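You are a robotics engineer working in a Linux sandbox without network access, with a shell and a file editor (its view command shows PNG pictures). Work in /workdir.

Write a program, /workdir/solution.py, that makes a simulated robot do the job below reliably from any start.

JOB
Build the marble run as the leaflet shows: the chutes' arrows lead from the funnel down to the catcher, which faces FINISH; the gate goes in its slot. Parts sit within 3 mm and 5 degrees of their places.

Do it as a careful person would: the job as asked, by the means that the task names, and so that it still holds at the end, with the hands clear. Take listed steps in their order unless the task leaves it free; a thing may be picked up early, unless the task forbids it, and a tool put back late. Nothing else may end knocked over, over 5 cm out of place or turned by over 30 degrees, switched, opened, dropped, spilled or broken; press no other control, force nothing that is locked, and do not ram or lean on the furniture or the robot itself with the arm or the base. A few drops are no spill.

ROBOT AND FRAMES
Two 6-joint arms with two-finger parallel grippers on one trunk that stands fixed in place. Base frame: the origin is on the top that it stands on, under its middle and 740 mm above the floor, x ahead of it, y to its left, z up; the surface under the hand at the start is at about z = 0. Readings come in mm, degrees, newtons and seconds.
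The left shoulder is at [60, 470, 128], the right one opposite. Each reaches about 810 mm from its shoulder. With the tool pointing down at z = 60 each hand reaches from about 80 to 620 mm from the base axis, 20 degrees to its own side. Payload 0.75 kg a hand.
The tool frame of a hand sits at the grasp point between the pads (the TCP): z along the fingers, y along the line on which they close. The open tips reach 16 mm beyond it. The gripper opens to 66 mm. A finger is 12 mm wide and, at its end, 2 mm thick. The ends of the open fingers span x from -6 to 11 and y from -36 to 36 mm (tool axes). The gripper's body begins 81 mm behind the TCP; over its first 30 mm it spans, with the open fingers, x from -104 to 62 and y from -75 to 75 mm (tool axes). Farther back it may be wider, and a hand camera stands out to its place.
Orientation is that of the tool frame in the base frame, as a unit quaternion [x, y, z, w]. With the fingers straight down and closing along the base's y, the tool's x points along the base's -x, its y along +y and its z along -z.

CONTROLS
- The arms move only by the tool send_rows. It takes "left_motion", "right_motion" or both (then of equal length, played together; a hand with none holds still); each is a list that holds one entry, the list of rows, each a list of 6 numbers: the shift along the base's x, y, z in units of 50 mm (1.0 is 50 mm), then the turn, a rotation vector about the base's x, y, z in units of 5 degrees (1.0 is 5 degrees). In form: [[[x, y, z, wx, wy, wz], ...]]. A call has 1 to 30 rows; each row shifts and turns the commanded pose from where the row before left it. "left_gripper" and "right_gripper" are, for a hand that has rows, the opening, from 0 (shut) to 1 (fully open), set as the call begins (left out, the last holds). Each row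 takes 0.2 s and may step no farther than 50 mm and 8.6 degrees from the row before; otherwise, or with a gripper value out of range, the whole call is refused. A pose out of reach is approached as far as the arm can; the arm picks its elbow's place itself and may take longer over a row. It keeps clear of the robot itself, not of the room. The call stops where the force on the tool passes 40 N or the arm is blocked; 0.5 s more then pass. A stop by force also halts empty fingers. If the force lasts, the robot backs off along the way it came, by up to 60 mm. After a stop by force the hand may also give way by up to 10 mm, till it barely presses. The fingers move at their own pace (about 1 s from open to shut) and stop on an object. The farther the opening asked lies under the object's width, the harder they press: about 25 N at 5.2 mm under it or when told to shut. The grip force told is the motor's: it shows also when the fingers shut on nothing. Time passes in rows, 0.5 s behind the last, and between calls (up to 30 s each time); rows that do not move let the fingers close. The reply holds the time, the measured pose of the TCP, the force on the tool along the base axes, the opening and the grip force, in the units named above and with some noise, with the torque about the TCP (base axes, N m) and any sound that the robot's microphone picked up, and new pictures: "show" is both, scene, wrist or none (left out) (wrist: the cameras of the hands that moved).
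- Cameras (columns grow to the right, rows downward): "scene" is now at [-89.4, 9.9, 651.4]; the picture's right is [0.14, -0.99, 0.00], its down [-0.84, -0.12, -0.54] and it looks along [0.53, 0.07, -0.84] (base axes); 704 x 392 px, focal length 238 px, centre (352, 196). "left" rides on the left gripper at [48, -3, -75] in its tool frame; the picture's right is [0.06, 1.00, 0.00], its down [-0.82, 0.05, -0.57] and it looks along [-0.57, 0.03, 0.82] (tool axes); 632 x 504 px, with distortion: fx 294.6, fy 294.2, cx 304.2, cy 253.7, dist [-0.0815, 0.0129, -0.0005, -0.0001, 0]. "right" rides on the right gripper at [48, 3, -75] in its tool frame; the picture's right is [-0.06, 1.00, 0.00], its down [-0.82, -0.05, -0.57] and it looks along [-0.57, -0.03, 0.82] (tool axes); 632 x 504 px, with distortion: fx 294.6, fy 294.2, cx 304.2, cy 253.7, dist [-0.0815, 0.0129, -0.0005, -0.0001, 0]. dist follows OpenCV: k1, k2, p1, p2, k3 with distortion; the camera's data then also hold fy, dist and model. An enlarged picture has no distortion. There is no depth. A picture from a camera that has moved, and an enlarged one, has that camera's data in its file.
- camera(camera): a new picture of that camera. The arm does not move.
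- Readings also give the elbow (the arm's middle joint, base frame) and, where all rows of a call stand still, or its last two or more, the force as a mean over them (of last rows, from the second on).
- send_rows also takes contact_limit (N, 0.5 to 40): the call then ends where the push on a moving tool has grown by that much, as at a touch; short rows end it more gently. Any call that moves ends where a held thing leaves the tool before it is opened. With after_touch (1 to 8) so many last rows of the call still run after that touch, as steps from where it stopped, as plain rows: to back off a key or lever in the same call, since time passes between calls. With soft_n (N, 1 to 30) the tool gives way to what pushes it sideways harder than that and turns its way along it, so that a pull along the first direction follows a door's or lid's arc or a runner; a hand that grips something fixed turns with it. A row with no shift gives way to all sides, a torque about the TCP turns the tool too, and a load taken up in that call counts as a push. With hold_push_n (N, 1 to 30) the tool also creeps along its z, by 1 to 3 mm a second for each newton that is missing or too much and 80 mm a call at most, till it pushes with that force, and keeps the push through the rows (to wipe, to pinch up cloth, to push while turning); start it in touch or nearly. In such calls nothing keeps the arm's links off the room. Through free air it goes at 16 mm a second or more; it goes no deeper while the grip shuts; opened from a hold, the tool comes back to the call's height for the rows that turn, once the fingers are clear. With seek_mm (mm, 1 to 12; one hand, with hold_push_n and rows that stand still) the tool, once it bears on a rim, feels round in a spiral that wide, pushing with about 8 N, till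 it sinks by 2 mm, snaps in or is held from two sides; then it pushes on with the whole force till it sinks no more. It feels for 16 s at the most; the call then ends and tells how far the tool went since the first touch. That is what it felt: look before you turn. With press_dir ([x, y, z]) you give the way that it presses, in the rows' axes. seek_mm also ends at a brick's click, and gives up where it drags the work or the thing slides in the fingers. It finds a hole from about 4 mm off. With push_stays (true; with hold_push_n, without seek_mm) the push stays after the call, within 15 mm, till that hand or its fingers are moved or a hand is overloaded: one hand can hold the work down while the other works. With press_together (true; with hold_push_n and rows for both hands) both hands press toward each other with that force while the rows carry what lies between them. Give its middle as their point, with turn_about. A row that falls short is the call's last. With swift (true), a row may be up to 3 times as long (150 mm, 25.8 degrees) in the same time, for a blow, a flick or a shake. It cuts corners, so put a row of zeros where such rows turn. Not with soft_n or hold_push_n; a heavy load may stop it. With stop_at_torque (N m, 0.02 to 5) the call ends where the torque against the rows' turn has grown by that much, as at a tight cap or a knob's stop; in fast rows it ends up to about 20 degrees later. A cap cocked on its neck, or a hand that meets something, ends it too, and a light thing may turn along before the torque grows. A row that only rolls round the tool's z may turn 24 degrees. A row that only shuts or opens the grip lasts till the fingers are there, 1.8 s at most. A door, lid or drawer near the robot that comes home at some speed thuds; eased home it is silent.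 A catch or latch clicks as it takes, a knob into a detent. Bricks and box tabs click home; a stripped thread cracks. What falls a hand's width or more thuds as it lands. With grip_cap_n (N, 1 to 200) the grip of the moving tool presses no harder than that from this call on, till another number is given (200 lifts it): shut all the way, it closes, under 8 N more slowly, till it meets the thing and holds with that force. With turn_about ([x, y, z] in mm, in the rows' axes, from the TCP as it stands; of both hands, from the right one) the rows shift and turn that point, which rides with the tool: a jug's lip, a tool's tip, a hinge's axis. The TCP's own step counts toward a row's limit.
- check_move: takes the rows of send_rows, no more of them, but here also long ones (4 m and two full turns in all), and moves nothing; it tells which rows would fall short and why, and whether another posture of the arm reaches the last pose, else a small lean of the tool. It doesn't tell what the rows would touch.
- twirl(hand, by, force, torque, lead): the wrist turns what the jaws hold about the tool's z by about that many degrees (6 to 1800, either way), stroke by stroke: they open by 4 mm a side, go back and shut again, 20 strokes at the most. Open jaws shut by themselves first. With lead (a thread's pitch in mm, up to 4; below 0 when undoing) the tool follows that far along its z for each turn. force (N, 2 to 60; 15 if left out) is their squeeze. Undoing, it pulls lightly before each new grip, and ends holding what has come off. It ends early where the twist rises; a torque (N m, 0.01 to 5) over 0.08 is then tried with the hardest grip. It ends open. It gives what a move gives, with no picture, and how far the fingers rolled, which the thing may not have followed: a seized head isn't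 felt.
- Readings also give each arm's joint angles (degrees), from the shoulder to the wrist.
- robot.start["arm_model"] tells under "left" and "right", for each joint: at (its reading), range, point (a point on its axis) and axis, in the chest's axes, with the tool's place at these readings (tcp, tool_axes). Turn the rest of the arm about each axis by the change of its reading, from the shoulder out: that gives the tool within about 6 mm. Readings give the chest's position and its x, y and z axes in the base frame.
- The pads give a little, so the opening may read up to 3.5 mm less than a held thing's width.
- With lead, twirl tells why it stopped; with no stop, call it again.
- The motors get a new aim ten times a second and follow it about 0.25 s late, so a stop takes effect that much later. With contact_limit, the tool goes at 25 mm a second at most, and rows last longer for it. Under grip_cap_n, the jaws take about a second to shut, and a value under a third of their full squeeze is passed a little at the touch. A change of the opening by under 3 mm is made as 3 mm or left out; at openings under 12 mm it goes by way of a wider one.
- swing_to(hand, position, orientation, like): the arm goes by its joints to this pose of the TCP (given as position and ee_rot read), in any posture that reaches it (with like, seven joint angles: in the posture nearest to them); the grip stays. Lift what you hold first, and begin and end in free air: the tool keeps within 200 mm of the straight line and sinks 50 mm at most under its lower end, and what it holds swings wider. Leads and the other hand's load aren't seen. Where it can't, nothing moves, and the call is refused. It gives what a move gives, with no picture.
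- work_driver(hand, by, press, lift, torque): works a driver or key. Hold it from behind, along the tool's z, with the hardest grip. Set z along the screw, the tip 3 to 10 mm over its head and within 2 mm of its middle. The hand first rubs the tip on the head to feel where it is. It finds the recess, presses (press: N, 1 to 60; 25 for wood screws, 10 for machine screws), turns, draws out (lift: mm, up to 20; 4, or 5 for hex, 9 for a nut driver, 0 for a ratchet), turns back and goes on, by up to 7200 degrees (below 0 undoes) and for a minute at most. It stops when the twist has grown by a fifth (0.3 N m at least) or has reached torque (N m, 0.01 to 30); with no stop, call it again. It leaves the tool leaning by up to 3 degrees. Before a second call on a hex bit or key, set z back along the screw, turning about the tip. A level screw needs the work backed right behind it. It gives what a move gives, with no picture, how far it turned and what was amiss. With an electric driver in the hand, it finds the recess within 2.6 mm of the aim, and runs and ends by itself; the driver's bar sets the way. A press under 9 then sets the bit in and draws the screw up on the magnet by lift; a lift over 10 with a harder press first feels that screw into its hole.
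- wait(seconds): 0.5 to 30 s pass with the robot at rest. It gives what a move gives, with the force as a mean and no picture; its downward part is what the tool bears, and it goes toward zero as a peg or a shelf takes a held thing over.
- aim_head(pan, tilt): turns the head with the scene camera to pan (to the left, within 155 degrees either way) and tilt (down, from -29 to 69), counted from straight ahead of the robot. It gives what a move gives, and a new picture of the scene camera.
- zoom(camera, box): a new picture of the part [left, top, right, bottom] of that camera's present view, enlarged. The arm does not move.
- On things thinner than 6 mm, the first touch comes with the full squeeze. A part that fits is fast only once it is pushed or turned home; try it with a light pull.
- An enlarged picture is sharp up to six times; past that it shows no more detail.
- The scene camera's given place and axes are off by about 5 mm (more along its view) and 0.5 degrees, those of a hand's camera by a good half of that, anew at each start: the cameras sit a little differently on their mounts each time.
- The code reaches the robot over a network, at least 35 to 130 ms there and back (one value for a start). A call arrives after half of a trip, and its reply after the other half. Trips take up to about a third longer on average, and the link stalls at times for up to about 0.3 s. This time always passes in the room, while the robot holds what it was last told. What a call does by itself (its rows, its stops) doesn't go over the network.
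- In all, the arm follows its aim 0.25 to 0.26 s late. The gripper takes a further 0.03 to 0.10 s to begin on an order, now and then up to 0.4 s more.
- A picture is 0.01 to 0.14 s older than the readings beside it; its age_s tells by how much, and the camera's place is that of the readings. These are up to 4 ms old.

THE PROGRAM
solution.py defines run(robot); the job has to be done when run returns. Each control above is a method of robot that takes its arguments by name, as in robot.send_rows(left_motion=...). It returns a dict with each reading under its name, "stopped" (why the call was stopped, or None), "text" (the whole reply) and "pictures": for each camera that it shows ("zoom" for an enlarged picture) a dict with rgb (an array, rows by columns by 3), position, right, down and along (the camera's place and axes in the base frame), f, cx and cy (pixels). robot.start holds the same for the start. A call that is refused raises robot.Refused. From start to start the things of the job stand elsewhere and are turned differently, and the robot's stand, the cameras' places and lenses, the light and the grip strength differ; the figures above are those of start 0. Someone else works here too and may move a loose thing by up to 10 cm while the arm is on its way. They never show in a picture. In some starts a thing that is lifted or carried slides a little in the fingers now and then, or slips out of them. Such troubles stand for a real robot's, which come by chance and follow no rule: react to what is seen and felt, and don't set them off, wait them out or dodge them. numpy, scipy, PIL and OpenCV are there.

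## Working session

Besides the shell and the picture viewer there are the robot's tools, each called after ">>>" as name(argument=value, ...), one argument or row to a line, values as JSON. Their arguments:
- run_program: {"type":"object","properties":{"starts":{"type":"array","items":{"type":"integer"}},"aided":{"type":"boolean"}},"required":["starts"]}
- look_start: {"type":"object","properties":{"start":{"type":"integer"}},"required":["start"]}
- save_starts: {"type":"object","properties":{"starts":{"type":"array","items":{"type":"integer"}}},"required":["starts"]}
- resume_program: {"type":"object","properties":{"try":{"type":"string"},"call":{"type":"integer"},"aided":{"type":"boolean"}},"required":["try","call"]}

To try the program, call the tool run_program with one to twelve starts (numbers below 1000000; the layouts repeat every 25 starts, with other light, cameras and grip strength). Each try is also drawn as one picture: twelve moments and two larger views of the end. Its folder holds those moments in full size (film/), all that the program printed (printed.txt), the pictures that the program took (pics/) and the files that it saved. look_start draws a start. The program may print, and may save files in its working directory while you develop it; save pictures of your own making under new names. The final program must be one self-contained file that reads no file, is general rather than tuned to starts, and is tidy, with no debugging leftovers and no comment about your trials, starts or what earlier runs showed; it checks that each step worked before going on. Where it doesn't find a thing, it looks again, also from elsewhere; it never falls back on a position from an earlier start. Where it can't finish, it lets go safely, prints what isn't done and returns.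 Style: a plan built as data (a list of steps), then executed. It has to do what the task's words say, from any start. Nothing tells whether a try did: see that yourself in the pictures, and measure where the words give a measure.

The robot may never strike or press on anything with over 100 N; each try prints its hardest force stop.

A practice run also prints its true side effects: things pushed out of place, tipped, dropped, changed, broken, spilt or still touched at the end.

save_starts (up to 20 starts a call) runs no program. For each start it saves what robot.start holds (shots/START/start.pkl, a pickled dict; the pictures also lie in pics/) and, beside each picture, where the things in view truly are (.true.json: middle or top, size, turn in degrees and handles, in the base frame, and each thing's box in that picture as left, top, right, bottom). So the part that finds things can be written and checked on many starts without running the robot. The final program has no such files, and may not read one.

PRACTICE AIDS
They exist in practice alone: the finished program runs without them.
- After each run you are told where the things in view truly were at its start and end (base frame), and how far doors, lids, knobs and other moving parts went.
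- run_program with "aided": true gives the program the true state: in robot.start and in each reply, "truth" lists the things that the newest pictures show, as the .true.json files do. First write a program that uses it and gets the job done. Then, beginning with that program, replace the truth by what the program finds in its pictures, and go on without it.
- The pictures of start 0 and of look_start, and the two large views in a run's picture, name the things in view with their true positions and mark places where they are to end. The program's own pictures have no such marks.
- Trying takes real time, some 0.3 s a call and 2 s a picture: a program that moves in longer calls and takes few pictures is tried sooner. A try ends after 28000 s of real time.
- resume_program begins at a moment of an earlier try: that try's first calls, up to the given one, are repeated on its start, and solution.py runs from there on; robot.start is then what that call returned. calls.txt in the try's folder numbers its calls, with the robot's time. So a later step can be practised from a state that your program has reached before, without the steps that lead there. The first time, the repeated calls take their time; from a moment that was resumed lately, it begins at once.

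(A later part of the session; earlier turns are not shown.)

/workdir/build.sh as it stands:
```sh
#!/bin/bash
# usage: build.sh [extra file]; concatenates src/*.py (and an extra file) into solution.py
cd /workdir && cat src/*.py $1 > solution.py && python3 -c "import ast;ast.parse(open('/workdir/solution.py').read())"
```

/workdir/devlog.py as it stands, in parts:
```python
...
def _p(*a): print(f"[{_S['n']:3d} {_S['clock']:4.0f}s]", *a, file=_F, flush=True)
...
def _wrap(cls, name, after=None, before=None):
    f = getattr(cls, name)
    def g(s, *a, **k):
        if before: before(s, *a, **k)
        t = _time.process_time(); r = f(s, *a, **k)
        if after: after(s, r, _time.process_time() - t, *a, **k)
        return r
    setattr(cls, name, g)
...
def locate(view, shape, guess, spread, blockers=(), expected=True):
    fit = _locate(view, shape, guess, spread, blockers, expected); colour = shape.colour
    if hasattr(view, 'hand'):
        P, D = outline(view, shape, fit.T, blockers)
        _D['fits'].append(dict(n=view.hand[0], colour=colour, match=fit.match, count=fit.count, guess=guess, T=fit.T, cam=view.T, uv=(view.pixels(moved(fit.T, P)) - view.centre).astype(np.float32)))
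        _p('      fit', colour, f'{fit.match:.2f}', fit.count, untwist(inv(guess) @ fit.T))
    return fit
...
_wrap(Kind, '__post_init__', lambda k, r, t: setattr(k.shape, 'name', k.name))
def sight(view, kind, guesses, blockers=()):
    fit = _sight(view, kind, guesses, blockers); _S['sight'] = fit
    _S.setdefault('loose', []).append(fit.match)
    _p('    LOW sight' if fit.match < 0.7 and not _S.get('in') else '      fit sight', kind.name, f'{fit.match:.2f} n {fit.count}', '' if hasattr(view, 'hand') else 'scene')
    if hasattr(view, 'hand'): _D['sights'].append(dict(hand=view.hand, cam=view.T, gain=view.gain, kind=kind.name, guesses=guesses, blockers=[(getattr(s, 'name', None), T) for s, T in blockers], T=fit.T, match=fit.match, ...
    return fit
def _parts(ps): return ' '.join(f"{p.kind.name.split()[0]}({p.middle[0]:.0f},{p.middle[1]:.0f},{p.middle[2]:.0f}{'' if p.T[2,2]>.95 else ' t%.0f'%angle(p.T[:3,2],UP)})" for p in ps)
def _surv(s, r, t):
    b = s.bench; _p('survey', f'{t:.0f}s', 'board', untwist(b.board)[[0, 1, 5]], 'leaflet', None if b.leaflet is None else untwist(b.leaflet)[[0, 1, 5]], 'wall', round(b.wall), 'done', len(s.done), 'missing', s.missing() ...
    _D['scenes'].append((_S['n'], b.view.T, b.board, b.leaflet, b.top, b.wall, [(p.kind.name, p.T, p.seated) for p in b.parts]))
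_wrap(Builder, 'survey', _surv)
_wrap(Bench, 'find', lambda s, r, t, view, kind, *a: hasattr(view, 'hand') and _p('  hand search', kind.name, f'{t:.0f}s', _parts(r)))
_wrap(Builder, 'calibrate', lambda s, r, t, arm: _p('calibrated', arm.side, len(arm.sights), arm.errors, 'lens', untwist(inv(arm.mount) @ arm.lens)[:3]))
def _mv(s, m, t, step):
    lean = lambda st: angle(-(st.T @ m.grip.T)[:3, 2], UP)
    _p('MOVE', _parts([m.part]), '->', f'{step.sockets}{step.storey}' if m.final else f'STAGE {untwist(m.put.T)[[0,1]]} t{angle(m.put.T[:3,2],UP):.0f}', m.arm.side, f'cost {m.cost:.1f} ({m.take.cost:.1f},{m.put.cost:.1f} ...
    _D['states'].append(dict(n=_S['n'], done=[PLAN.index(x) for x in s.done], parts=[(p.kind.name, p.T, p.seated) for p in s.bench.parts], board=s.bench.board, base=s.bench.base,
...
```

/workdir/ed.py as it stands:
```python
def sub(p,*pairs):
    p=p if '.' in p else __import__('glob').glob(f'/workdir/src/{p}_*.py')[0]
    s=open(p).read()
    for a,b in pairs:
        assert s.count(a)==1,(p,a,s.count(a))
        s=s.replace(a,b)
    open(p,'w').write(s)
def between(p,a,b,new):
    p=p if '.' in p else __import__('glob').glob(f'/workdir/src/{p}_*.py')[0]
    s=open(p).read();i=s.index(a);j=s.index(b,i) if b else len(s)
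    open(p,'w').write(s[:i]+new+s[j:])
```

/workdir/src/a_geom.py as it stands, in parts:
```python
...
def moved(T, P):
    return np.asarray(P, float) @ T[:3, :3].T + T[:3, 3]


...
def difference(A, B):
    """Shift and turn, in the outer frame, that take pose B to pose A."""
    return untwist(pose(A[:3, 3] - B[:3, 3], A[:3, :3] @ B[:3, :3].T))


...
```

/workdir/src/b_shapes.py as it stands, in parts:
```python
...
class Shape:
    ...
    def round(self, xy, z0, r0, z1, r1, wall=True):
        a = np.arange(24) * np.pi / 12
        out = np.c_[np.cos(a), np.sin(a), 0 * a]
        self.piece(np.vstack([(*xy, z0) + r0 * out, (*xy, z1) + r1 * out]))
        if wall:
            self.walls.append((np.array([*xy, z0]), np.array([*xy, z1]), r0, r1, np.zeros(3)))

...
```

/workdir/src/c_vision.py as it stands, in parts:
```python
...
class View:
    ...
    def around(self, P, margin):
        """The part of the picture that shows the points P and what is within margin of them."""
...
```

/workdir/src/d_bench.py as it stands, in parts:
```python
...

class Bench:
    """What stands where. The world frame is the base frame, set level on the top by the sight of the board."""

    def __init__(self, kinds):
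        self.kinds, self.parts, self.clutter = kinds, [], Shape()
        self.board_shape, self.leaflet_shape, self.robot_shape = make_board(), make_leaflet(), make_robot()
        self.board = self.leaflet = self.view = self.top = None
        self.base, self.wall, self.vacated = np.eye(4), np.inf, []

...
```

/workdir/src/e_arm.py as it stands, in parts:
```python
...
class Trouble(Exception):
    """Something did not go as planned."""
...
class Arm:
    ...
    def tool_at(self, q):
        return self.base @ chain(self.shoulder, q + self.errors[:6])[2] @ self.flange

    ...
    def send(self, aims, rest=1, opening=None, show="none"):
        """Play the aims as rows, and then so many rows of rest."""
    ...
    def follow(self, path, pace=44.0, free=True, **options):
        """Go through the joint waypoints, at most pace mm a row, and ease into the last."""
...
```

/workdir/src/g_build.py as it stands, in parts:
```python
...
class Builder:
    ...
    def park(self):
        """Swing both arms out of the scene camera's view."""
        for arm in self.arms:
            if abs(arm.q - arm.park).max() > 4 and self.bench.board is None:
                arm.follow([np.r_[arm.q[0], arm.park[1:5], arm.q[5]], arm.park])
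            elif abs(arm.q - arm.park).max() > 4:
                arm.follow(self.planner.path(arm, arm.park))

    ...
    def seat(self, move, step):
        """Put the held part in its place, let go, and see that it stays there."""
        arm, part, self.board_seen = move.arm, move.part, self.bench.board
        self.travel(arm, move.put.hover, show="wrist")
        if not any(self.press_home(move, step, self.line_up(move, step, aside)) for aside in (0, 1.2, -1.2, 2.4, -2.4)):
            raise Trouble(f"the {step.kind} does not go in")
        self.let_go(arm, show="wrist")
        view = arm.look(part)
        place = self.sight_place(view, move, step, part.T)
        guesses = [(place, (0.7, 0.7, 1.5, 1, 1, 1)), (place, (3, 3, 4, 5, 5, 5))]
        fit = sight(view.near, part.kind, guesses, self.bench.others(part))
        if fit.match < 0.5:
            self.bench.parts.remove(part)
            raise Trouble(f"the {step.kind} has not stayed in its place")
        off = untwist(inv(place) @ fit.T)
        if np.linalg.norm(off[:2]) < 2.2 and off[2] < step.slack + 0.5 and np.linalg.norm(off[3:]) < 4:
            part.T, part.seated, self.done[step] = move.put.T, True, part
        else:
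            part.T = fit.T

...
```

View /workdir/pics/m1.png

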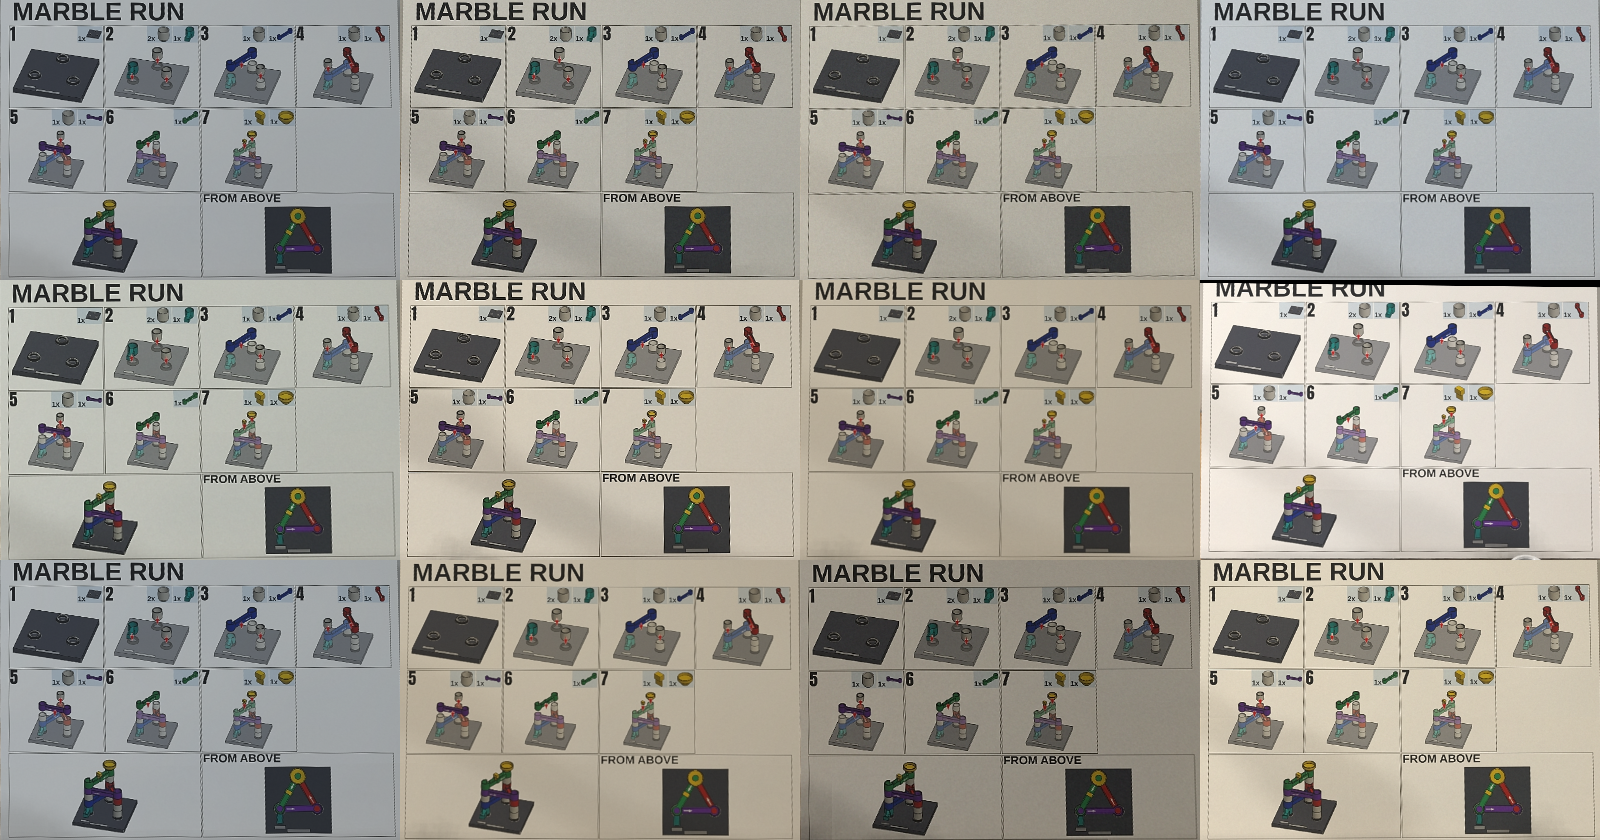

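```bash
cd /workdir && sed -n '/^\[2[012][0-9]/p' runs/027_start149/log.txt | cut -c1-130 | sed -n '14,62p'; echo; sed -n '/^\[ 4[4-9]/p;/^\[ 5[0-3]/p' runs/027_start153/log.txt | grep -v 'fit sight' | cut -c1-150; Z=160 S=440 C=3 python3 show.py 149 210 213 216
```

```text
[210  594s]       fit yellow 0.62 113 [-3.6 -0.6  7.9 -0.9  6.9  0.1]
[210  594s]       fit yellow 0.72 116 [-0.2  0.1 11.5  0.1 -0.3 -0.3]
[210  594s]       fit sight gate 0.71 n 121 
[210  594s]       fit None 0.87 545 [-0.5 -0.2  0.3 -0.1  0.  -0.1]
[210  594s]    lined up [ 0.4  0.3 17.3  0.2  0.3 -0. ] hold [-0.  -0.1 -0.5 -0.2 -0.1 -0.1] place-belief [ 0.3 -0.3 -0.3]
[211  598s]    pressed [-0.3 -0.5  4.1] F [0.2 0.9 6.9]
[213  599s]       fit yellow 0.70 120 [ 0.4 -0.   0.9  0.   0.5  0.1]
[213  599s]       fit yellow 0.75 129 [-3.6 -0.8 -0.4 -1.4  6.3  1. ]
[213  599s]       fit yellow 0.76 139 [-3.6 -0.8  7.6 -1.2  6.4  1. ]
[213  599s]       fit yellow 0.79 102 [-0.9  0.2 17.8 -0.1  9.1  0.2]
[213  599s]       fit sight gate 0.75 n 129 
[213  599s]   SLID [-3.6 -0.8 -0.4 -1.4  6.3  1. ] gap 19.8
[213  599s]       fit None 0.84 540 [ 0.6 -0.1 -0.5  0.  -0.3 -0.3]
[214  602s]   NOT HOME [-4.2 -0.8 16.8 -1.4  6.8  1.3]
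[215  602s]       fit yellow 0.58 105 [-0.2 -0.   0.2  0.1  0.4 -0.1]
[215  602s]       fit yellow 0.61 139 [-0.1 -0.   0.5 -0.   0.5  0. ]
[215  602s]       fit yellow 0.57 129 [-1.1 -0.8  8.3 -1.3  0.5  0.6]
[215  602s]       fit yellow 0.57 129 [-1.6 -0.3 12.3 -0.1  0.5 -0.2]
[215  602s]     LOW sight gate 0.58 n 105 
[215  602s]       fit None 0.84 548 [ 0.6  0.1  0.5  0.  -0.2  0. ]
[217  606s]       fit yellow 0.58 105 [-0.1 -0.2 -0.1 -0.1  0.2 -0. ]
[217  606s]       fit yellow 0.81 116 [ 3.7  0.1  1.2  0.1 -6.5 -0. ]
[217  606s]       fit sight gate 0.81 n 116 
[217  606s]   SLID [ 3.7  0.1  1.2  0.1 -6.5 -0. ] gap 19.8
[217  606s]       fit None 0.85 702 [-0.2  0.3  0.   0.  -0.   0.1]
[219  609s]       fit yellow 0.78 116 [ 0.2 -0.1  0.3  0.1  0.3 -0.1]
[219  609s]       fit yellow 0.78 115 [ 0.2 -0.1  0.4 -0.1  0.3 -0.1]
[219  609s]       fit yellow 0.73 116 [-0.6 -0.1  6.5  0.1 -0.7 -0.4]
[219  609s]       fit yellow 0.73 116 [-0.5 -0.1 10.7  0.  -0.6 -0.3]
[219  609s]       fit sight gate 0.78 n 116 
[219  609s]       fit None 0.86 552 [-0.5 -0.   0.4 -0.1  0.1 -0.1]
[221  612s]       fit yellow 0.79 121 [ 0.1 -0.1  0.2 -0.   0.1 -0.1]
[221  612s]       fit yellow 0.76 141 [-0.6 -0.8 -1.4 -1.4 -0.8  0.7]
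[221  612s]       fit yellow 0.71 116 [-0.7 -0.1  6.2  0.1 -1.  -0.3]
[221  612s]       fit yellow 0.73 116 [-0.6 -0.  10.4  0.1 -0.9 -0.2]
[221  612s]       fit sight gate 0.79 n 121 
[221  612s]       fit None 0.85 555 [ 0.1  0.3 -0.2  0.1  0.  -0.1]
[223  614s]       fit yellow 0.79 116 [-0.1 -0.   0.1  0.   0.  -0.1]
[223  614s]       fit yellow 0.75 133 [-0.8 -0.6 -1.4 -1.1 -0.8  0.5]
[223  614s]       fit yellow 0.78 115 [-0.4  0.   7.6  0.2 -0.2 -0.3]
[223  614s]       fit yellow 0.75 115 [-0.8  0.2 10.5  0.4 -0.8 -0.6]
[223  614s]       fit sight gate 0.79 n 116 
[223  614s]       fit None 0.87 551 [ 0.   0.3  0.2  0.  -0.   0.1]
[225  616s]       fit yellow 0.76 121 [-0.  -0.1 -0.1 -0.   0.  -0. ]
[225  616s]       fit yellow 0.76 133 [-0.6 -0.8 -1.6 -1.4 -0.6  0.3]
[225  616s]       fit yellow 0.76 133 [-0.8 -0.8  6.2 -1.4 -0.7  0.2]
[225  616s]       fit yellow 0.76 116 [-0.8  0.  10.2  0.1 -0.8 -0.7]
[225  616s]       fit sight gate 0.76 n 121 
[225  616s]       fit None 0.85 552 [ 0.3 -0.3  0.4 -0.  -0.1  0. ]

[ 44  146s]       fit teal 0.93 215 [ 0.4  1.   0.1  0.1 -0.4  0.4]
[ 45  148s]       fit teal 0.88 214 [ 0.2  0.1  0.1  0.1 -0.4 -0. ]
[ 47  152s]    taken gap 36.7 hold [-1.1  0.  -2.   0.  -0.2  0. ]
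[ 48  157s]       fit teal 0.83 214 [ 0.3 -0.1 -0.3  0.1 -0.7 -0.2]
[ 48  157s]       fit None 0.95 300 [-0.2 -0.1 -0.   0.   0.2 -0.1]
[ 49  159s]       fit teal 0.86 225 [ 0.3 -0.   0.1  0.  -0.8 -0.2]
[ 49  159s]       fit None 0.95 195 [-0.4 -0.1 -0.2 -0.1  0.  -0.1]
[ 49  159s]    lined up [ 0.  -0.8 13.1 -0.2 -1.  -0.1] hold [-1.2  0.  -1.7  0.   1.2  0.2] place-belief [-0.3 -0.  -0.2]
[ 50  162s]    pressed [-0.  -0.2  5.1] F [ 1.3 -3.9 15.6]
[ 51  163s]       fit teal 0.55 225 [ 0.3 -0.1 -0.3  0.1 -1.  -0.5]
[ 51  163s]       fit teal 0.88 226 [ 0.2 -0.  -0.3  0.1 -1.  -4.4]
[ 51  163s]       fit None 0.92 166 [ 0.2  0.2  0.1 -0.1  0.   0. ]
[ 51  163s]    home [ 0.6 -0.3  0.  -0.1 -1.  -4.5]
[ 53  166s]       fit None 0.96 350 [ 0.4  0.1  0.2  0.1 -0.1  0.1]
[ 53  166s]       fit teal 0.93 227 [ 0.3 -0.2 -0.3 -0.2 -0.3 -4.4]
[ 53  166s]   NOT SEATED [ 0.3 -0.2 -0.3 -0.2 -0.3 -4.4] 0.93
[ 53  166s] MOVE catcher(188,-5,43) -> A0 left cost 1.9 (1.0,0.9) lean 0,0 plan 0s
```

View /workdir/pics/m1.png

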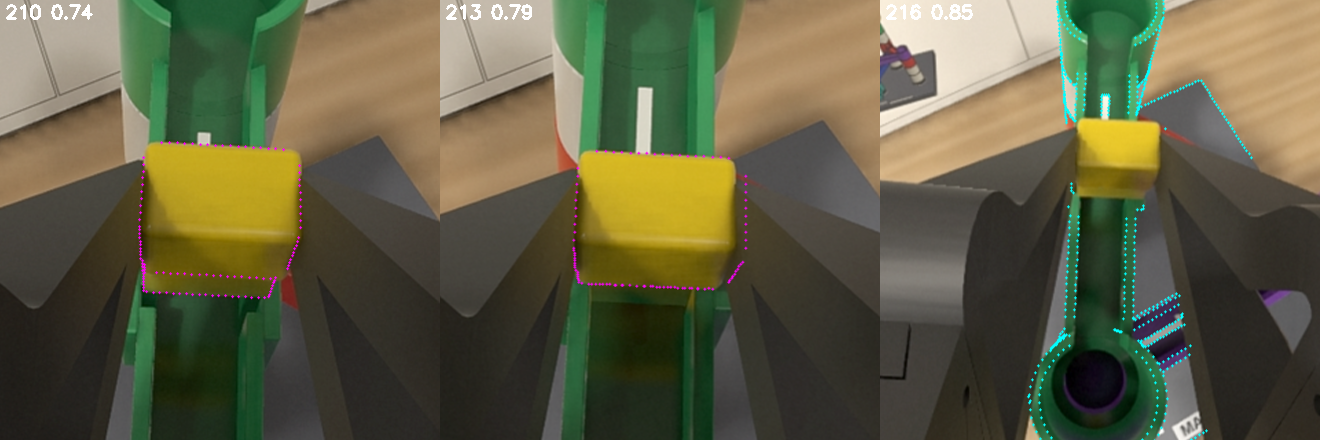

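```bash
cd /workdir && python3 - <<'EOF'
from ed import *
between('d','def sight(','class Bench','''def sight(view, kind, guesses, blockers=()):
    """The best fit of a part near one of the guesses (pose, spread); a later one that differs has to be clearly better."""
    best = None
    for T, spread in guesses:
        local = view.around(moved(T, kind.middle), kind.radius + 3 * max(spread[:3]) + 6)
        fit = locate(local, kind.shape, T, np.array(spread), blockers)
        best = best or fit
        margin = min(0.02 + 0.015 * np.linalg.norm(difference(fit.T, best.T)), 0.12)
        if fit.match * min((fit.count + 1) / (best.count + 1), 1) > best.match + margin:
            best = fit
        if best.match > 0.8:
            break
    return best


''')
sub('g',('np.linalg.norm(off[3:]) < 4:','np.linalg.norm(off[3:]) < 3.5:'))
EOF
cat > devdrop.py <<'EOF'

# ======== practice only: let go of carried parts now and then
_R = dict(rng=None, left=3)
_travel = Builder.travel
def _drop(s, arm, goal, **options):
    if _R['rng'] is None: _R['rng'] = np.random.default_rng(int(abs(s.robot.start['pictures']['scene']['rgb'].astype(int).sum())) + DROP_SEED)
    rng = _R['rng']
    if arm.held and _R['left'] and rng.random() < DROP_P.get(arm.held.kind.name.split()[-1], 0.2):
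        _R['left'] -= 1
        for other in s.arms:
            if other is not arm and other.q[0] * other.park[0] < -200: other.follow(s.planner.path(other, other.park * [0, 1, 1, 1, 1, 1]))
        path = [arm.q] + s.planner.path(arm, goal)
        L = np.r_[0, np.cumsum([np.linalg.norm((arm.tool_at(a) - arm.tool_at(b))[:3, 3]) + 1e-3 for a, b in zip(path, path[1:])])]
        at = rng.uniform(0, 1) * L[-1]; k = int(np.searchsorted(L, at))
        q = path[k - 1] + (path[k] - path[k - 1]) * (at - L[k - 1]) / (L[k] - L[k - 1])
        arm.follow(path[1:k] + [q])
        arm.send([], rest=4, opening=min(arm.gap + 6, 66)); arm.send([], rest=6, opening=0)
        _p('DROPPED', arm.held.kind.name, 'from', (arm.tool @ arm.hold)[:3, 3], 'gap', arm.gap)
        _R['kind'] = arm.held.kind.name
        raise Trouble('dropped')
    return _travel(s, arm, goal, **options)
Builder.travel = _drop
def _truth(s, r, t):
    if 'kind' in _R:
        word = _R.pop('kind').split()[-1]
        tr = s.robot.camera(camera='scene').get('truth', [])
        tr = tr.get('things', tr) if isinstance(tr, dict) else tr
        _p('   TRUTH', [(np.round(x['centre']).tolist(), x.get('size')) for x in tr if isinstance(x, dict) and x.get('name', '').endswith(word) and 'centre' in x] or str(tr)[:200])
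_wrap(Builder, 'survey', _truth)
DROP_SEED, DROP_P = 0, dict(column=0.16, chute=0.18, catcher=0.3, gate=0.4, funnel=0.5)
EOF
sed -i 's#cat src/\*.py $1#cat src/*.py $@#' build.sh && ./build.sh devlog.py devdrop.py
```

```text
(no output)
```

>>> run_program(
  starts=[202,205,208,210,215,219],
  aided=true,
)

```text
start 202: the program ran to its end; ended at 2556 s after 738 calls; force stops 0; side effects: none; picture: runs/028_start202/film.png
truly, at the start (base frame, mm): tower column middle [229.0, -151.0, 20.0], turned -97.0 degrees; tower column middle [144.0, -144.0, 20.0], turned 151.0 degrees; tower column middle [431.0, -319.0, 20.0], turned -82.0 degrees; tower column middle [352.0, 489.0, 20.0], turned 8.0 degrees; tower column middle [432.0, 556.0, 20.0], turned -161.0 degrees; marble chute middle [110.0, 109.0, 20.0], turned 165.0 degrees; marble chute middle [259.0, -409.0, 20.0], turned -68.0 degrees; marble chute middle [454.0, 357.0, 20.0], turned -102.0 degrees; marble chute middle [367.0, -207.0, 20.0], turned -24.0 degrees; marble catcher middle [196.0, 232.0, 20.0], turned -38.0 degrees; start funnel middle [246.0, 367.0, 16.0], turned -7.0 degrees; start gate middle [295.0, -126.0, 7.0], turned 25.0 degrees; marble run board middle [335.0, 30.0, 16.0], turned -90.0 degrees; marble run leaflet middle [622.0, 31.0, 133.0], turned -87.0 degrees; gate rest middle [355.0, -395.0, 8.0], turned -90.0 degrees
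truly, at the end (base frame, mm): tower column middle [305.0, -35.0, 43.0], turned -66.0 degrees; tower column middle [305.0, -35.0, 75.0], turned 121.0 degrees; tower column middle [53.0, -306.0, 19.0], turned 0.0 degrees; tower column middle [417.0, 30.0, 43.0], turned -36.0 degrees; tower column middle [326.0, 169.0, 19.0], turned -140.0 degrees; marble chute middle [361.0, 62.0, 75.0], turned 150.0 degrees; marble chute middle [361.0, -3.0, 107.0], turned 30.0 degrees; marble chute middle [454.0, 357.0, 20.0], turned -102.0 degrees; marble chute middle [325.0, -246.0, 20.0], turned -21.0 degrees; marble catcher middle [288.0, 95.0, 43.0], turned -180.0 degrees; start funnel middle [246.0, 367.0, 16.0], turned -7.0 degrees; start gate middle [295.0, -126.0, 7.0], turned 25.0 degrees; medium spacer middle [275.0, 700.0, 12.0], turned -90.0 degrees; long spacer middle [275.0, 760.0, 17.0], turned -90.0 degrees; thumb nut middle [305.0, 635.0, 7.0], turned -90.0 degrees; short spacer middle [335.0, 700.0, 6.0], turned -90.0 degrees
Trouble: dropped
Trouble: dropped
Trouble: dropped
Trouble: the column is not where it was
Not done: column on A, storey 2
Not done: purple chute on A to B, storey 3
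Not done: column on C, storey 3
Not done: green chute on C to A, storey 4
Not done: gate on C to A, storey 4
Not done: funnel on C, storey 5

start 205: the simulator could not run this start; take another

start 208: the program ran to its end; ended at 794 s after 357 calls; force stops 0; side effects: none; picture: runs/028_start208/film.png
truly, at the start (base frame, mm): tower column middle [518.0, -272.0, 20.0], turned 142.0 degrees; tower column middle [276.0, -247.0, 20.0], turned 173.0 degrees; tower column middle [519.0, -362.0, 20.0], turned -169.0 degrees; tower column middle [159.0, 74.0, 20.0], turned -95.0 degrees; tower column middle [438.0, 492.0, 20.0], turned -162.0 degrees; marble chute middle [401.0, 185.0, 20.0], turned 178.0 degrees; marble chute middle [274.0, -173.0, 20.0], turned 5.0 degrees; marble chute middle [524.0, 329.0, 20.0], turned 92.0 degrees; marble chute middle [417.0, -228.0, 20.0], turned 83.0 degrees; marble catcher middle [413.0, 346.0, 20.0], turned 67.0 degrees; start funnel middle [267.0, 324.0, 16.0], turned 171.0 degrees; start gate middle [148.0, -296.0, 7.0], turned -69.0 degrees; marble run board middle [335.0, 30.0, 16.0], turned -90.0 degrees; gate rest middle [355.0, -395.0, 8.0], turned -90.0 degrees; marble run leaflet middle [624.0, 14.0, 133.0], turned -88.0 degrees
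truly, at the end (base frame, mm): tower column middle [305.0, -35.0, 43.0], turned -158.0 degrees; tower column middle [305.0, -35.0, 75.0], turned -173.0 degrees; tower column middle [418.0, 30.0, 43.0], turned 10.0 degrees; tower column middle [417.0, 30.0, 139.0], turned 71.0 degrees; tower column middle [305.0, 95.0, 107.0], turned 152.0 degrees; marble chute middle [361.0, 63.0, 75.0], turned 150.0 degrees; marble chute middle [361.0, -2.0, 107.0], turned 30.0 degrees; marble chute middle [305.0, 30.0, 139.0], turned -90.0 degrees; marble chute middle [361.0, 63.0, 171.0], turned 150.0 degrees; marble catcher middle [288.0, 95.0, 43.0], turned -180.0 degrees; start funnel middle [417.0, 31.0, 199.0], turned -68.0 degrees; start gate middle [361.0, 62.0, 181.0], turned -30.0 degrees; medium spacer middle [275.0, 700.0, 12.0], turned -90.0 degrees; long spacer middle [275.0, 760.0, 17.0], turned -90.0 degrees; thumb nut middle [305.0, 635.0, 7.0], turned -90.0 degrees; short spacer middle [335.0, 700.0, 6.0], turned -90.0 degrees
Trouble: dropped
Trouble: dropped
Trouble: dropped
The marble run is built.

start 210: the program ran to its end; ended at 666 s after 311 calls; force stops 3, the hardest at 44 N; side effects: none; picture: runs/028_start210/film.png
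truly, at the start (base frame, mm): tower column middle [284.0, -152.0, 20.0], turned -28.0 degrees; tower column middle [494.0, -387.0, 20.0], turned 114.0 degrees; tower column middle [305.0, -233.0, 20.0], turned 84.0 degrees; tower column middle [361.0, 433.0, 20.0], turned 34.0 degrees; tower column middle [224.0, 427.0, 20.0], turned -155.0 degrees; marble chute middle [139.0, 198.0, 20.0], turned -84.0 degrees; marble chute middle [414.0, -216.0, 20.0], turned 83.0 degrees; marble chute middle [275.0, 296.0, 20.0], turned -108.0 degrees; marble chute middle [244.0, -334.0, 20.0], turned 177.0 degrees; marble catcher middle [568.0, 402.0, 20.0], turned -55.0 degrees; start funnel middle [399.0, 512.0, 16.0], turned 21.0 degrees; start gate middle [78.0, -104.0, 7.0], turned 112.0 degrees; marble run board middle [335.0, 30.0, 16.0], turned -90.0 degrees; marble run leaflet middle [582.0, 40.0, 133.0], turned -92.0 degrees; gate rest middle [355.0, -395.0, 8.0], turned -90.0 degrees
truly, at the end (base frame, mm): tower column middle [305.0, -35.0, 43.0], turned -28.0 degrees; tower column middle [418.0, 30.0, 43.0], turned 24.0 degrees; tower column middle [359.0, -195.0, 20.0], turned 86.0 degrees; tower column middle [361.0, 433.0, 20.0], turned 34.0 degrees; tower column middle [224.0, 427.0, 20.0], turned -155.0 degrees; marble chute middle [198.0, 100.0, 19.0], turned -102.0 degrees; marble chute middle [414.0, -216.0, 20.0], turned 83.0 degrees; marble chute middle [275.0, 296.0, 20.0], turned -108.0 degrees; marble chute middle [244.0, -334.0, 20.0], turned 177.0 degrees; marble catcher middle [288.0, 95.0, 43.0], turned -180.0 degrees; start funnel middle [399.0, 512.0, 16.0], turned 21.0 degrees; start gate middle [78.0, -104.0, 7.0], turned 112.0 degrees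; medium spacer middle [275.0, 700.0, 12.0], turned -90.0 degrees; long spacer middle [275.0, 760.0, 17.0], turned -90.0 degrees; thumb nut middle [305.0, 635.0, 7.0], turned -90.0 degrees; short spacer middle [335.0, 700.0, 6.0], turned -90.0 degrees
Trouble: dropped
Trouble: dropped
Trouble: the left arm is held up
Trouble: the left arm is held up
Trouble: the left arm was stopped: stopped in row 5 (left hand): the force on the tool passed its limit at 41 N (the readings are from after the stop); the commanded pose is now the measured one
Trouble: the left arm was stopped: stopped in row 4 (left hand): the force on the tool passed its limit at 44 N (the readings are from after the stop); the commanded pose is now the measured one
Trouble: the left arm was stopped: stopped in row 5 (left hand): the force on the tool passed its limit at 40 N (the readings are from after the stop); the commanded pose is now the measured one
Trouble: there is no blue chute within reach
Trouble: there is no blue chute within reach
Trouble: there is no blue chute within reach
Trouble: there is no blue chute within reach
Not done: blue chute on C to A, storey 1
Not done: column on B, storey 1
Not done: red chute on B to C, storey 2
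Not done: column on A, storey 2
Not done: purple chute on A to B, storey 3
Not done: column on C, storey 3
Not done: green chute on C to A, storey 4
Not done: gate on C to A, storey 4
Not done: funnel on C, storey 5

start 215: the program ran to its end; ended at 959 s after 389 calls; force stops 0; side effects: none; picture: runs/028_start215/film.png
truly, at the start (base frame, mm): tower column middle [133.0, 33.0, 20.0], turned 171.0 degrees; tower column middle [209.0, -287.0, 20.0], turned -117.0 degrees; tower column middle [230.0, 430.0, 20.0], turned 48.0 degrees; tower column middle [272.0, 161.0, 20.0], turned 128.0 degrees; marble chute middle [386.0, 259.0, 20.0], turned 14.0 degrees; marble chute middle [222.0, -203.0, 20.0], turned 178.0 degrees; marble chute middle [540.0, 422.0, 20.0], turned -42.0 degrees; marble chute middle [434.0, -250.0, 20.0], turned 84.0 degrees; marble catcher middle [151.0, 288.0, 20.0], turned -129.0 degrees; start funnel middle [406.0, 145.0, 16.0], turned -174.0 degrees; start gate middle [276.0, -272.0, 7.0], turned -173.0 degrees; marble run board middle [335.0, -20.0, 16.0], turned -90.0 degrees; marble run leaflet middle [612.0, -54.0, 133.0], turned -95.0 degrees; crank handle middle [385.0, 575.0, 13.0], turned -90.0 degrees; thumb nut middle [305.0, 585.0, 7.0], turned -90.0 degrees; medium spacer middle [275.0, 650.0, 12.0], turned -90.0 degrees
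truly, at the end (base frame, mm): tower column middle [305.0, 45.0, 107.0], turned 158.0 degrees; tower column middle [306.0, -85.0, 75.0], turned 0.0 degrees; tower column middle [305.0, -85.0, 43.0], turned -116.0 degrees; tower column middle [418.0, -20.0, 139.0], turned -127.0 degrees; marble chute middle [362.0, 13.0, 75.0], turned 150.0 degrees; marble chute middle [362.0, -52.0, 107.0], turned 30.0 degrees; marble chute middle [306.0, -20.0, 139.0], turned -90.0 degrees; marble chute middle [362.0, 12.0, 171.0], turned 150.0 degrees; marble catcher middle [288.0, 45.0, 43.0], turned 180.0 degrees; start funnel middle [419.0, -20.0, 199.0], turned -129.0 degrees; start gate middle [362.0, 12.0, 181.0], turned -29.0 degrees; long spacer middle [275.0, 710.0, 17.0], turned -90.0 degrees; medium spacer middle [275.0, 650.0, 12.0], turned -90.0 degrees; short spacer middle [275.0, 770.0, 6.0], turned -90.0 degrees; thumb nut middle [305.0, 585.0, 7.0], turned -90.0 degrees; medium spacer middle [335.0, 710.0, 12.0], turned -90.0 degrees
Trouble: dropped
Trouble: dropped
Trouble: dropped
Trouble: the gate sits askew in the fingers
The marble run is built.

start 219: the program ran to its end; ended at 431 s after 237 calls; force stops 0; side effects: none; picture: runs/028_start219/film.png
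truly, at the start (base frame, mm): tower column middle [87.0, -138.0, 20.0], turned 96.0 degrees; tower column middle [116.0, -244.0, 20.0], turned 121.0 degrees; tower column middle [420.0, -362.0, 20.0], turned 167.0 degrees; tower column middle [365.0, 485.0, 20.0], turned 99.0 degrees; tower column middle [245.0, 208.0, 20.0], turned -27.0 degrees; marble chute middle [306.0, 359.0, 20.0], turned -32.0 degrees; marble chute middle [312.0, -273.0, 20.0], turned 114.0 degrees; marble chute middle [436.0, 308.0, 20.0], turned -87.0 degrees; marble chute middle [424.0, -197.0, 20.0], turned -96.0 degrees; marble catcher middle [363.0, 238.0, 20.0], turned -66.0 degrees; start funnel middle [140.0, 116.0, 16.0], turned 51.0 degrees; start gate middle [495.0, -120.0, 7.0], turned 54.0 degrees; marble run board middle [335.0, 30.0, 16.0], turned -90.0 degrees; marble run leaflet middle [629.0, 30.0, 133.0], turned -90.0 degrees; gate rest middle [355.0, -395.0, 8.0], turned -90.0 degrees; crank handle middle [385.0, 625.0, 13.0], turned -90.0 degrees
truly, at the end (base frame, mm): tower column middle [87.0, -138.0, 20.0], turned 96.0 degrees; tower column middle [116.0, -244.0, 20.0], turned 121.0 degrees; tower column middle [420.0, -362.0, 20.0], turned 167.0 degrees; tower column middle [365.0, 485.0, 20.0], turned 99.0 degrees; tower column middle [45.0, 209.0, 20.0], turned -72.0 degrees; marble chute middle [306.0, 359.0, 20.0], turned -32.0 degrees; marble chute middle [312.0, -273.0, 20.0], turned 114.0 degrees; marble chute middle [436.0, 308.0, 20.0], turned -87.0 degrees; marble chute middle [424.0, -197.0, 20.0], turned -96.0 degrees; marble catcher middle [276.0, 122.0, 41.0], turned -94.0 degrees; start funnel middle [140.0, 116.0, 16.0], turned 51.0 degrees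; start gate middle [495.0, -120.0, 7.0], turned 54.0 degrees; medium spacer middle [275.0, 700.0, 12.0], turned -90.0 degrees; long spacer middle [275.0, 760.0, 17.0], turned -90.0 degrees; thumb nut middle [305.0, 635.0, 7.0], turned -90.0 degrees; short spacer middle [335.0, 700.0, 6.0], turned -90.0 degrees
Trouble: dropped
Trouble: there is no catcher within reach
Trouble: there is no catcher within reach
Trouble: there is no catcher within reach
Trouble: there is no catcher within reach
Trouble: there is no catcher within reach
Trouble: there is no catcher within reach
Trouble: there is no catcher within reach
Trouble: there is no catcher within reach
Trouble: there is no catcher within reach
Trouble: there is no catcher within reach
Not done: catcher on A, storey 0
Not done: column on B, storey 0
Not done: column on C, storey 0
Not done: blue chute on C to A, storey 1
Not done: column on B, storey 1
Not done: red chute on B to C, storey 2
Not done: column on A, storey 2
Not done: purple chute on A to B, storey 3
Not done: column on C, storey 3
Not done: green chute on C to A, storey 4
Not done: gate on C to A, storey 4
Not done: funnel on C, storey 5
```

```bash
cd /workdir; for s in 219 210 202; do echo "== $s"; W=200 ./L $s 'TROUBLE|DROP|TRUTH|MOVE|STOP|SLID|NOT|REPLAN|Error|SOUND|SHORT|survey' | sed 's/board \[.*done/done/' | head -${N:-42} | cut -c1-200; done 2>&1 | awk '!seen[substr($0,12)]++'
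```

```text
== 219
[ 22   20s] survey 21s done 0 missing {} | catcher(372,237,19) column(427,-363,20) column(254,207,20) column(375,484,20) column(123,-245,
[ 42  130s] MOVE catcher(372,237,19) -> A0 left cost 1.1 (0.0,1.1) lean 0,0 plan 0s
[ 50  156s] DROPPED catcher from [311.7  92.1 107.3] gap 0.0
[ 50  156s]   TROUBLE dropped
[ 71  172s] survey 24s done 0 missing {} | catcher(286,120,37 t91) column(427,-363,20) column(254,207,20) column(375,484,20) column(123,-
[ 72  172s]    TRUTH [([276.0, 122.0, 41.0], [72.0, 38.0, 40.0])]
[ 72  172s] MOVE column(254,207,20) -> STAGE [ 53.8 208.5] t0 left cost 30.0 (0.0,0.0) lean 0,0 plan 2s
[ 82  223s]   TROUBLE there is no catcher within reach
[101  233s] survey 21s done 0 missing {} | catcher(286,120,38 t91) column(427,-363,20) column(375,484,20) column(123,-245,20) column(94,-
[135  281s] survey 22s done 0 missing {} | catcher(286,120,38 t91) column(427,-363,20) column(375,484,20) column(123,-245,20) column(94,-
[152  305s] survey 24s done 0 missing {} | catcher(286,120,37 t91) column(427,-363,20) column(375,484,20) column(123,-245,20) column(94,-
[186  356s] survey 22s done 0 missing {} | catcher(286,120,37 t91) column(427,-363,20) column(375,484,20) column(123,-245,20) column(94,-
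[237  430s] survey 23s done 0 missing {} | catcher(286,120,38 t91) column(427,-363,20) column(375,484,20) column(123,-245,20) column(94,-
[ 20   15s] survey 20s done 0 missing {} | catcher(570,399,20) column(287,-155,20) column(497,-389,20) column(363,431,20) column(308,-236
[ 40  127s] MOVE catcher(570,399,20) -> A0 left cost 1.1 (0.0,1.1) lean 0,0 plan 0s
[ 47  148s]   SOUND ['heard: thud']
[ 48  150s] DROPPED catcher from [574.6 411.8 176.5] gap 0.0
[ 69  166s] survey 19s done 0 missing {} | catcher(602,369,21) column(287,-155,20) column(497,-389,20) column(363,431,20) column(308,-236
[ 70  166s]    TRUTH [([601.0, 372.0, 20.0], [72.0, 38.0, 40.0])]
[ 70  166s] MOVE catcher(602,369,21) -> A0 left cost 1.2 (0.3,0.9) lean 0,0 plan 0s
[ 81  218s] MOVE column(287,-155,20) -> B0 right cost 0.8 (0.0,0.8) lean 0,0 plan 1s
[ 93  250s] MOVE column(497,-389,20) -> C0 right cost 1.7 (0.0,1.3) lean 20,20 plan 1s
[105  280s] MOVE blue(142,195,19) -> CA1 left cost 1.2 (0.0,0.8) lean 20,20 plan 0s
[113  307s] DROPPED blue chute from [218.7 117.9 119.4] gap 0.0
[134  322s] survey 24s done 3 missing {} | blue(169,151,19 t91) column(363,430,20) column(362,-198,21) column(226,424,20) red(418,-220,19
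[135  322s]    TRUTH [([167.0, 154.0, 19.0], [168.0, 38.0, 40.0]), ([414.0, -216.0, 20.0], [168.0, 38.0, 40.0]), ([275.0, 296.0, 20.0], [168.0, 38.0, 40.0]), ([244.0, -334.0, 20.0], [168.0, 38.0, 40.0
[135  322s] MOVE blue(169,151,19 t91) -> STAGE [ 57.  225.8] t0 left cost 18.2 (3.1,0.1) lean 41,50 plan 3s
[138  362s]   SHORT [ 0.1  2.3  0.2 -0.8 -0.9 -1.6] [ -1.4   4.1 -17.8] F [-3.8  5.7 28.2] 
[139  363s]   SHORT [ 0.2  2.3  0.1 -1.  -0.8 -1.5] [ -1.4   4.3 -17.8] F [-3.4  6.2 27.9] 
[140  364s]   TROUBLE the left arm is held up
[160  375s] survey 23s done 3 missing {} | blue(173,145,19 t91) column(362,-198,20) column(363,430,20) column(225,424,20) red(418,-220,19
[160  375s] MOVE blue(173,145,19 t91) -> STAGE [ 82.3 252.3] t0 left cost 24.5 (9.4,0.1) lean 41,50 plan 2s
[164  416s]   SHORT [ 0.2  2.2  0.4 -1.5 -0.6 -1.1] [ -1.    7.8 -19.3] F [-3.2 13.5 35.4] 
[165  416s]   SHORT [ 0.3  2.1  0.5 -1.6 -0.7 -0.9] [ -1.1   8.  -19.3] F [-3.4 12.9 35.2] 
[186  428s] survey 24s done 3 missing {} | blue(180,132,19 t91) column(362,-198,20) column(363,430,20) column(225,424,20) red(418,-220,19
[186  428s] MOVE blue(180,132,19 t91) -> STAGE [124.1 243.4] t0 left cost 26.0 (10.8,0.1) lean 41,50 plan 2s
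[190  469s]   STOP stopped in row 5 (left hand): the force on the tool passed its limit at 41 N (the readings are from after the stop); the commanded pose is now the measured one []
[190  469s]   TROUBLE the left arm was stopped: stopped in row 5 (left hand): the force on the tool passed its limit at 41 N (the readings are from after the stop); the commanded pose is now the measu
[210  479s] survey 23s done 3 missing {} | blue(186,123,19 t91) column(362,-198,20) column(363,430,20) column(226,424,20) red(418,-220,19
[210  479s] MOVE blue(186,123,19 t91) -> STAGE [129.2 270. ] t0 left cost 24.8 (9.6,0.1) lean 41,50 plan 2s
[215  521s]   STOP stopped in row 4 (left hand): the force on the tool passed its limit at 44 N (the readings are from after the stop); the commanded pose is now the measured one []
[215  521s]   TROUBLE the left arm was stopped: stopped in row 4 (left hand): the force on the tool passed its limit at 44 N (the readings are from after the stop); the commanded pose is now the measu
[235  532s] survey 24s done 3 missing {} | blue(194,110,19 t91) column(362,-198,21) column(363,430,20) column(226,424,20) red(418,-220,19
[235  532s] MOVE blue(194,110,19 t91) -> STAGE [ 68.2 193.4] t0 left cost 25.7 (10.6,0.1) lean 41,50 plan 2s
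[240  574s]   STOP stopped in row 5 (left hand): the force on the tool passed its limit at 40 N (the readings are from after the stop); the commanded pose is now the measured one []
[240  574s]   TROUBLE the left arm was stopped: stopped in row 5 (left hand): the force on the tool passed its limit at 40 N (the readings are from after the stop); the commanded pose is now the measu
[260  585s] survey 24s done 3 missing {} | blue(200,97,19 t91) column(364,431,20) column(362,-198,21) column(226,424,20) red(418,-219,19)
[260  585s]   TROUBLE there is no blue chute within reach
[277  612s] survey 23s done 3 missing {} | blue(200,97,19 t91) column(362,-198,21) column(363,431,20) column(226,424,20) red(418,-219,19)
[294  638s] survey 22s done 3 missing {} | blue(200,97,19 t91) column(362,-197,21) column(364,431,20) column(226,424,20) red(418,-219,19)
[ 21   16s] survey 20s done 0 missing {} | catcher(200,236,18) column(431,-317,20) column(437,558,20) column(230,-148,20) column(356,492,
[ 40  127s] MOVE catcher(200,236,18) -> A0 left cost 1.1 (0.0,1.1) lean 0,0 plan 0s
[ 48  150s] DROPPED catcher from [217.2 206.7  62.7] gap 0.0
[ 68  162s] survey 19s done 0 missing {} | catcher(256,200,19) column(431,-317,20) column(437,558,20) column(230,-148,20) column(356,492,
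[ 69  162s]    TRUTH [([252.0, 197.0, 20.0], [72.0, 38.0, 40.0])]
[ 69  162s] MOVE catcher(256,200,19) -> A0 left cost 1.9 (0.0,0.9) lean 0,0 plan 0s
[ 80  212s] MOVE column(431,-317,20) -> B0 right cost 0.8 (0.0,0.8) lean 0,0 plan 1s
[ 89  240s] DROPPED column from [355.  -90.4  84.8] gap 0.0
[109  253s] survey 17s done 1 missing {} | column(436,557,20) column(229,-148,20) column(356,491,19) column(145,-140,20) column(363,-160,
[110  253s]    TRUTH [([229.0, -151.0, 20.0], [38.0, 38.0, 40.0]), ([144.0, -144.0, 20.0], [38.0, 38.0, 40.0]), ([368.0, -164.0, 20.0], [38.0, 38.0, 40.0]), ([352.0, 489.0, 20.0], [38.0, 38.0, 40.0]),
[110  253s] MOVE column(229,-148,20) -> B0 right cost 0.8 (0.0,0.8) lean 0,0 plan 1s
[121  299s] MOVE column(436,557,20) -> C0 left cost 1.1 (0.0,1.0) lean 10,10 plan 1s
[129  324s] DROPPED column from [510.5 222.5 112.6] gap 0.0
[149  336s] survey 33s done 2 missing {} | column(356,492,20) column(145,-140,20) column(363,-160,19) column(323,178,19 t90) blue(112,114
[150  336s]    TRUTH [([305.0, -35.0, 43.0], [38.0, 38.0, 40.0]), ([144.0, -144.0, 20.0], [38.0, 38.0, 40.0]), ([368.0, -164.0, 20.0], [38.0, 38.0, 40.0]), ([352.0, 489.0, 20.0], [38.0, 38.0, 40.0]), 
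[150  336s] MOVE column(356,492,20) -> C0 left cost 1.1 (0.0,0.8) lean 10,10 plan 1s
[155  387s]   SLID [-0.3  0.  -3.1 -0.   1.2  0. ] gap 36.7
[162  400s] MOVE blue(112,114,20) -> CA1 left cost 0.1 (0.1,0.0) lean 0,0 plan 0s
[175  430s] MOVE column(145,-140,20) -> B1 right cost 1.5 (0.0,1.4) lean 10,10 plan 1s
[189  469s] MOVE red(258,-407,19) -> BC2 right cost 0.6 (0.2,0.0) lean 10,10 plan 0s
[195  492s]   SLID [ 2.3 -0.2 -6.9 -0.2 -4.1 -0. ] gap 20.8
[204  514s] MOVE column(363,-160,19) -> A2 right cost 2.9 (0.0,1.9) lean 30,30 plan 13s
[206  533s]   TROUBLE the column is not where it was
[227  547s] survey 27s done 6 missing {} | column(387,-179,20 t180) column(323,178,19 t90) purple(457,359,19) green(326,-244,20) gate(297
[227  547s] MOVE column(387,-179,20 t180) -> STAGE [  53.1 -283.8] t90 right cost 30.5 (0.5,0.0) lean 50,40 plan 24s
[238  612s] MOVE column(52,-305,18 t90) -> STAGE [  53.1 -283.8] t90 right cost 30.0 (0.0,0.0) lean 40,40 plan 23s
[248  652s] MOVE column(53,-304,19 t90) -> STAGE [  53.1 -283.8] t90 right cost 30.0 (0.0,0.0) lean 40,40 plan 21s
[258  691s] MOVE column(52,-305,19 t90) -> STAGE [  53.1 -283.8] t90 right cost 30.0 (0.0,0.0) lean 40,40 plan 21s
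[268  730s] MOVE column(53,-304,19 t90) -> STAGE [  53.1 -283.8] t90 right cost 30.0 (0.0,0.0) lean 40,40 plan 19s
[278  765s] MOVE column(53,-304,18 t90) -> STAGE [  53.1 -283.8] t90 right cost 30.0 (0.0,0.0) lean 40,40 plan 20s
[288  803s] MOVE column(53,-305,19 t90) -> STAGE [  53.1 -283.8] t90 right cost 30.0 (0.0,0.0) lean 40,40 plan 22s
[298  842s] MOVE column(53,-304,18 t90) -> STAGE [  53.1 -283.8] t90 right cost 30.0 (0.0,0.0) lean 40,40 plan 21s
[309  882s] MOVE column(53,-303,18 t90) -> STAGE [  53.1 -283.8] t90 right cost 30.0 (0.0,0.0) lean 40,40 plan 20s
[329  959s] MOVE column(54,-305,18 t90) -> STAGE [  53.1 -283.8] t90 right cost 30.0 (0.0,0.0) lean 40,40 plan 20s
[339  997s] MOVE column(52,-305,19 t90) -> STAGE [  53.1 -283.8] t90 right cost 30.0 (0.0,0.0) lean 40,40 plan 20s
[344 1026s]   TROUBLE the column sits askew in the fingers
[349 1035s] MOVE column(53,-306,19 t89) -> STAGE [  53.1 -283.8] t90 right cost 30.0 (0.0,0.0) lean 41,40 plan 22s
[359 1074s] MOVE column(54,-304,19 t90) -> STAGE [  53.1 -283.8] t90 right cost 30.0 (0.0,0.0) lean 40,40 plan 23s
```

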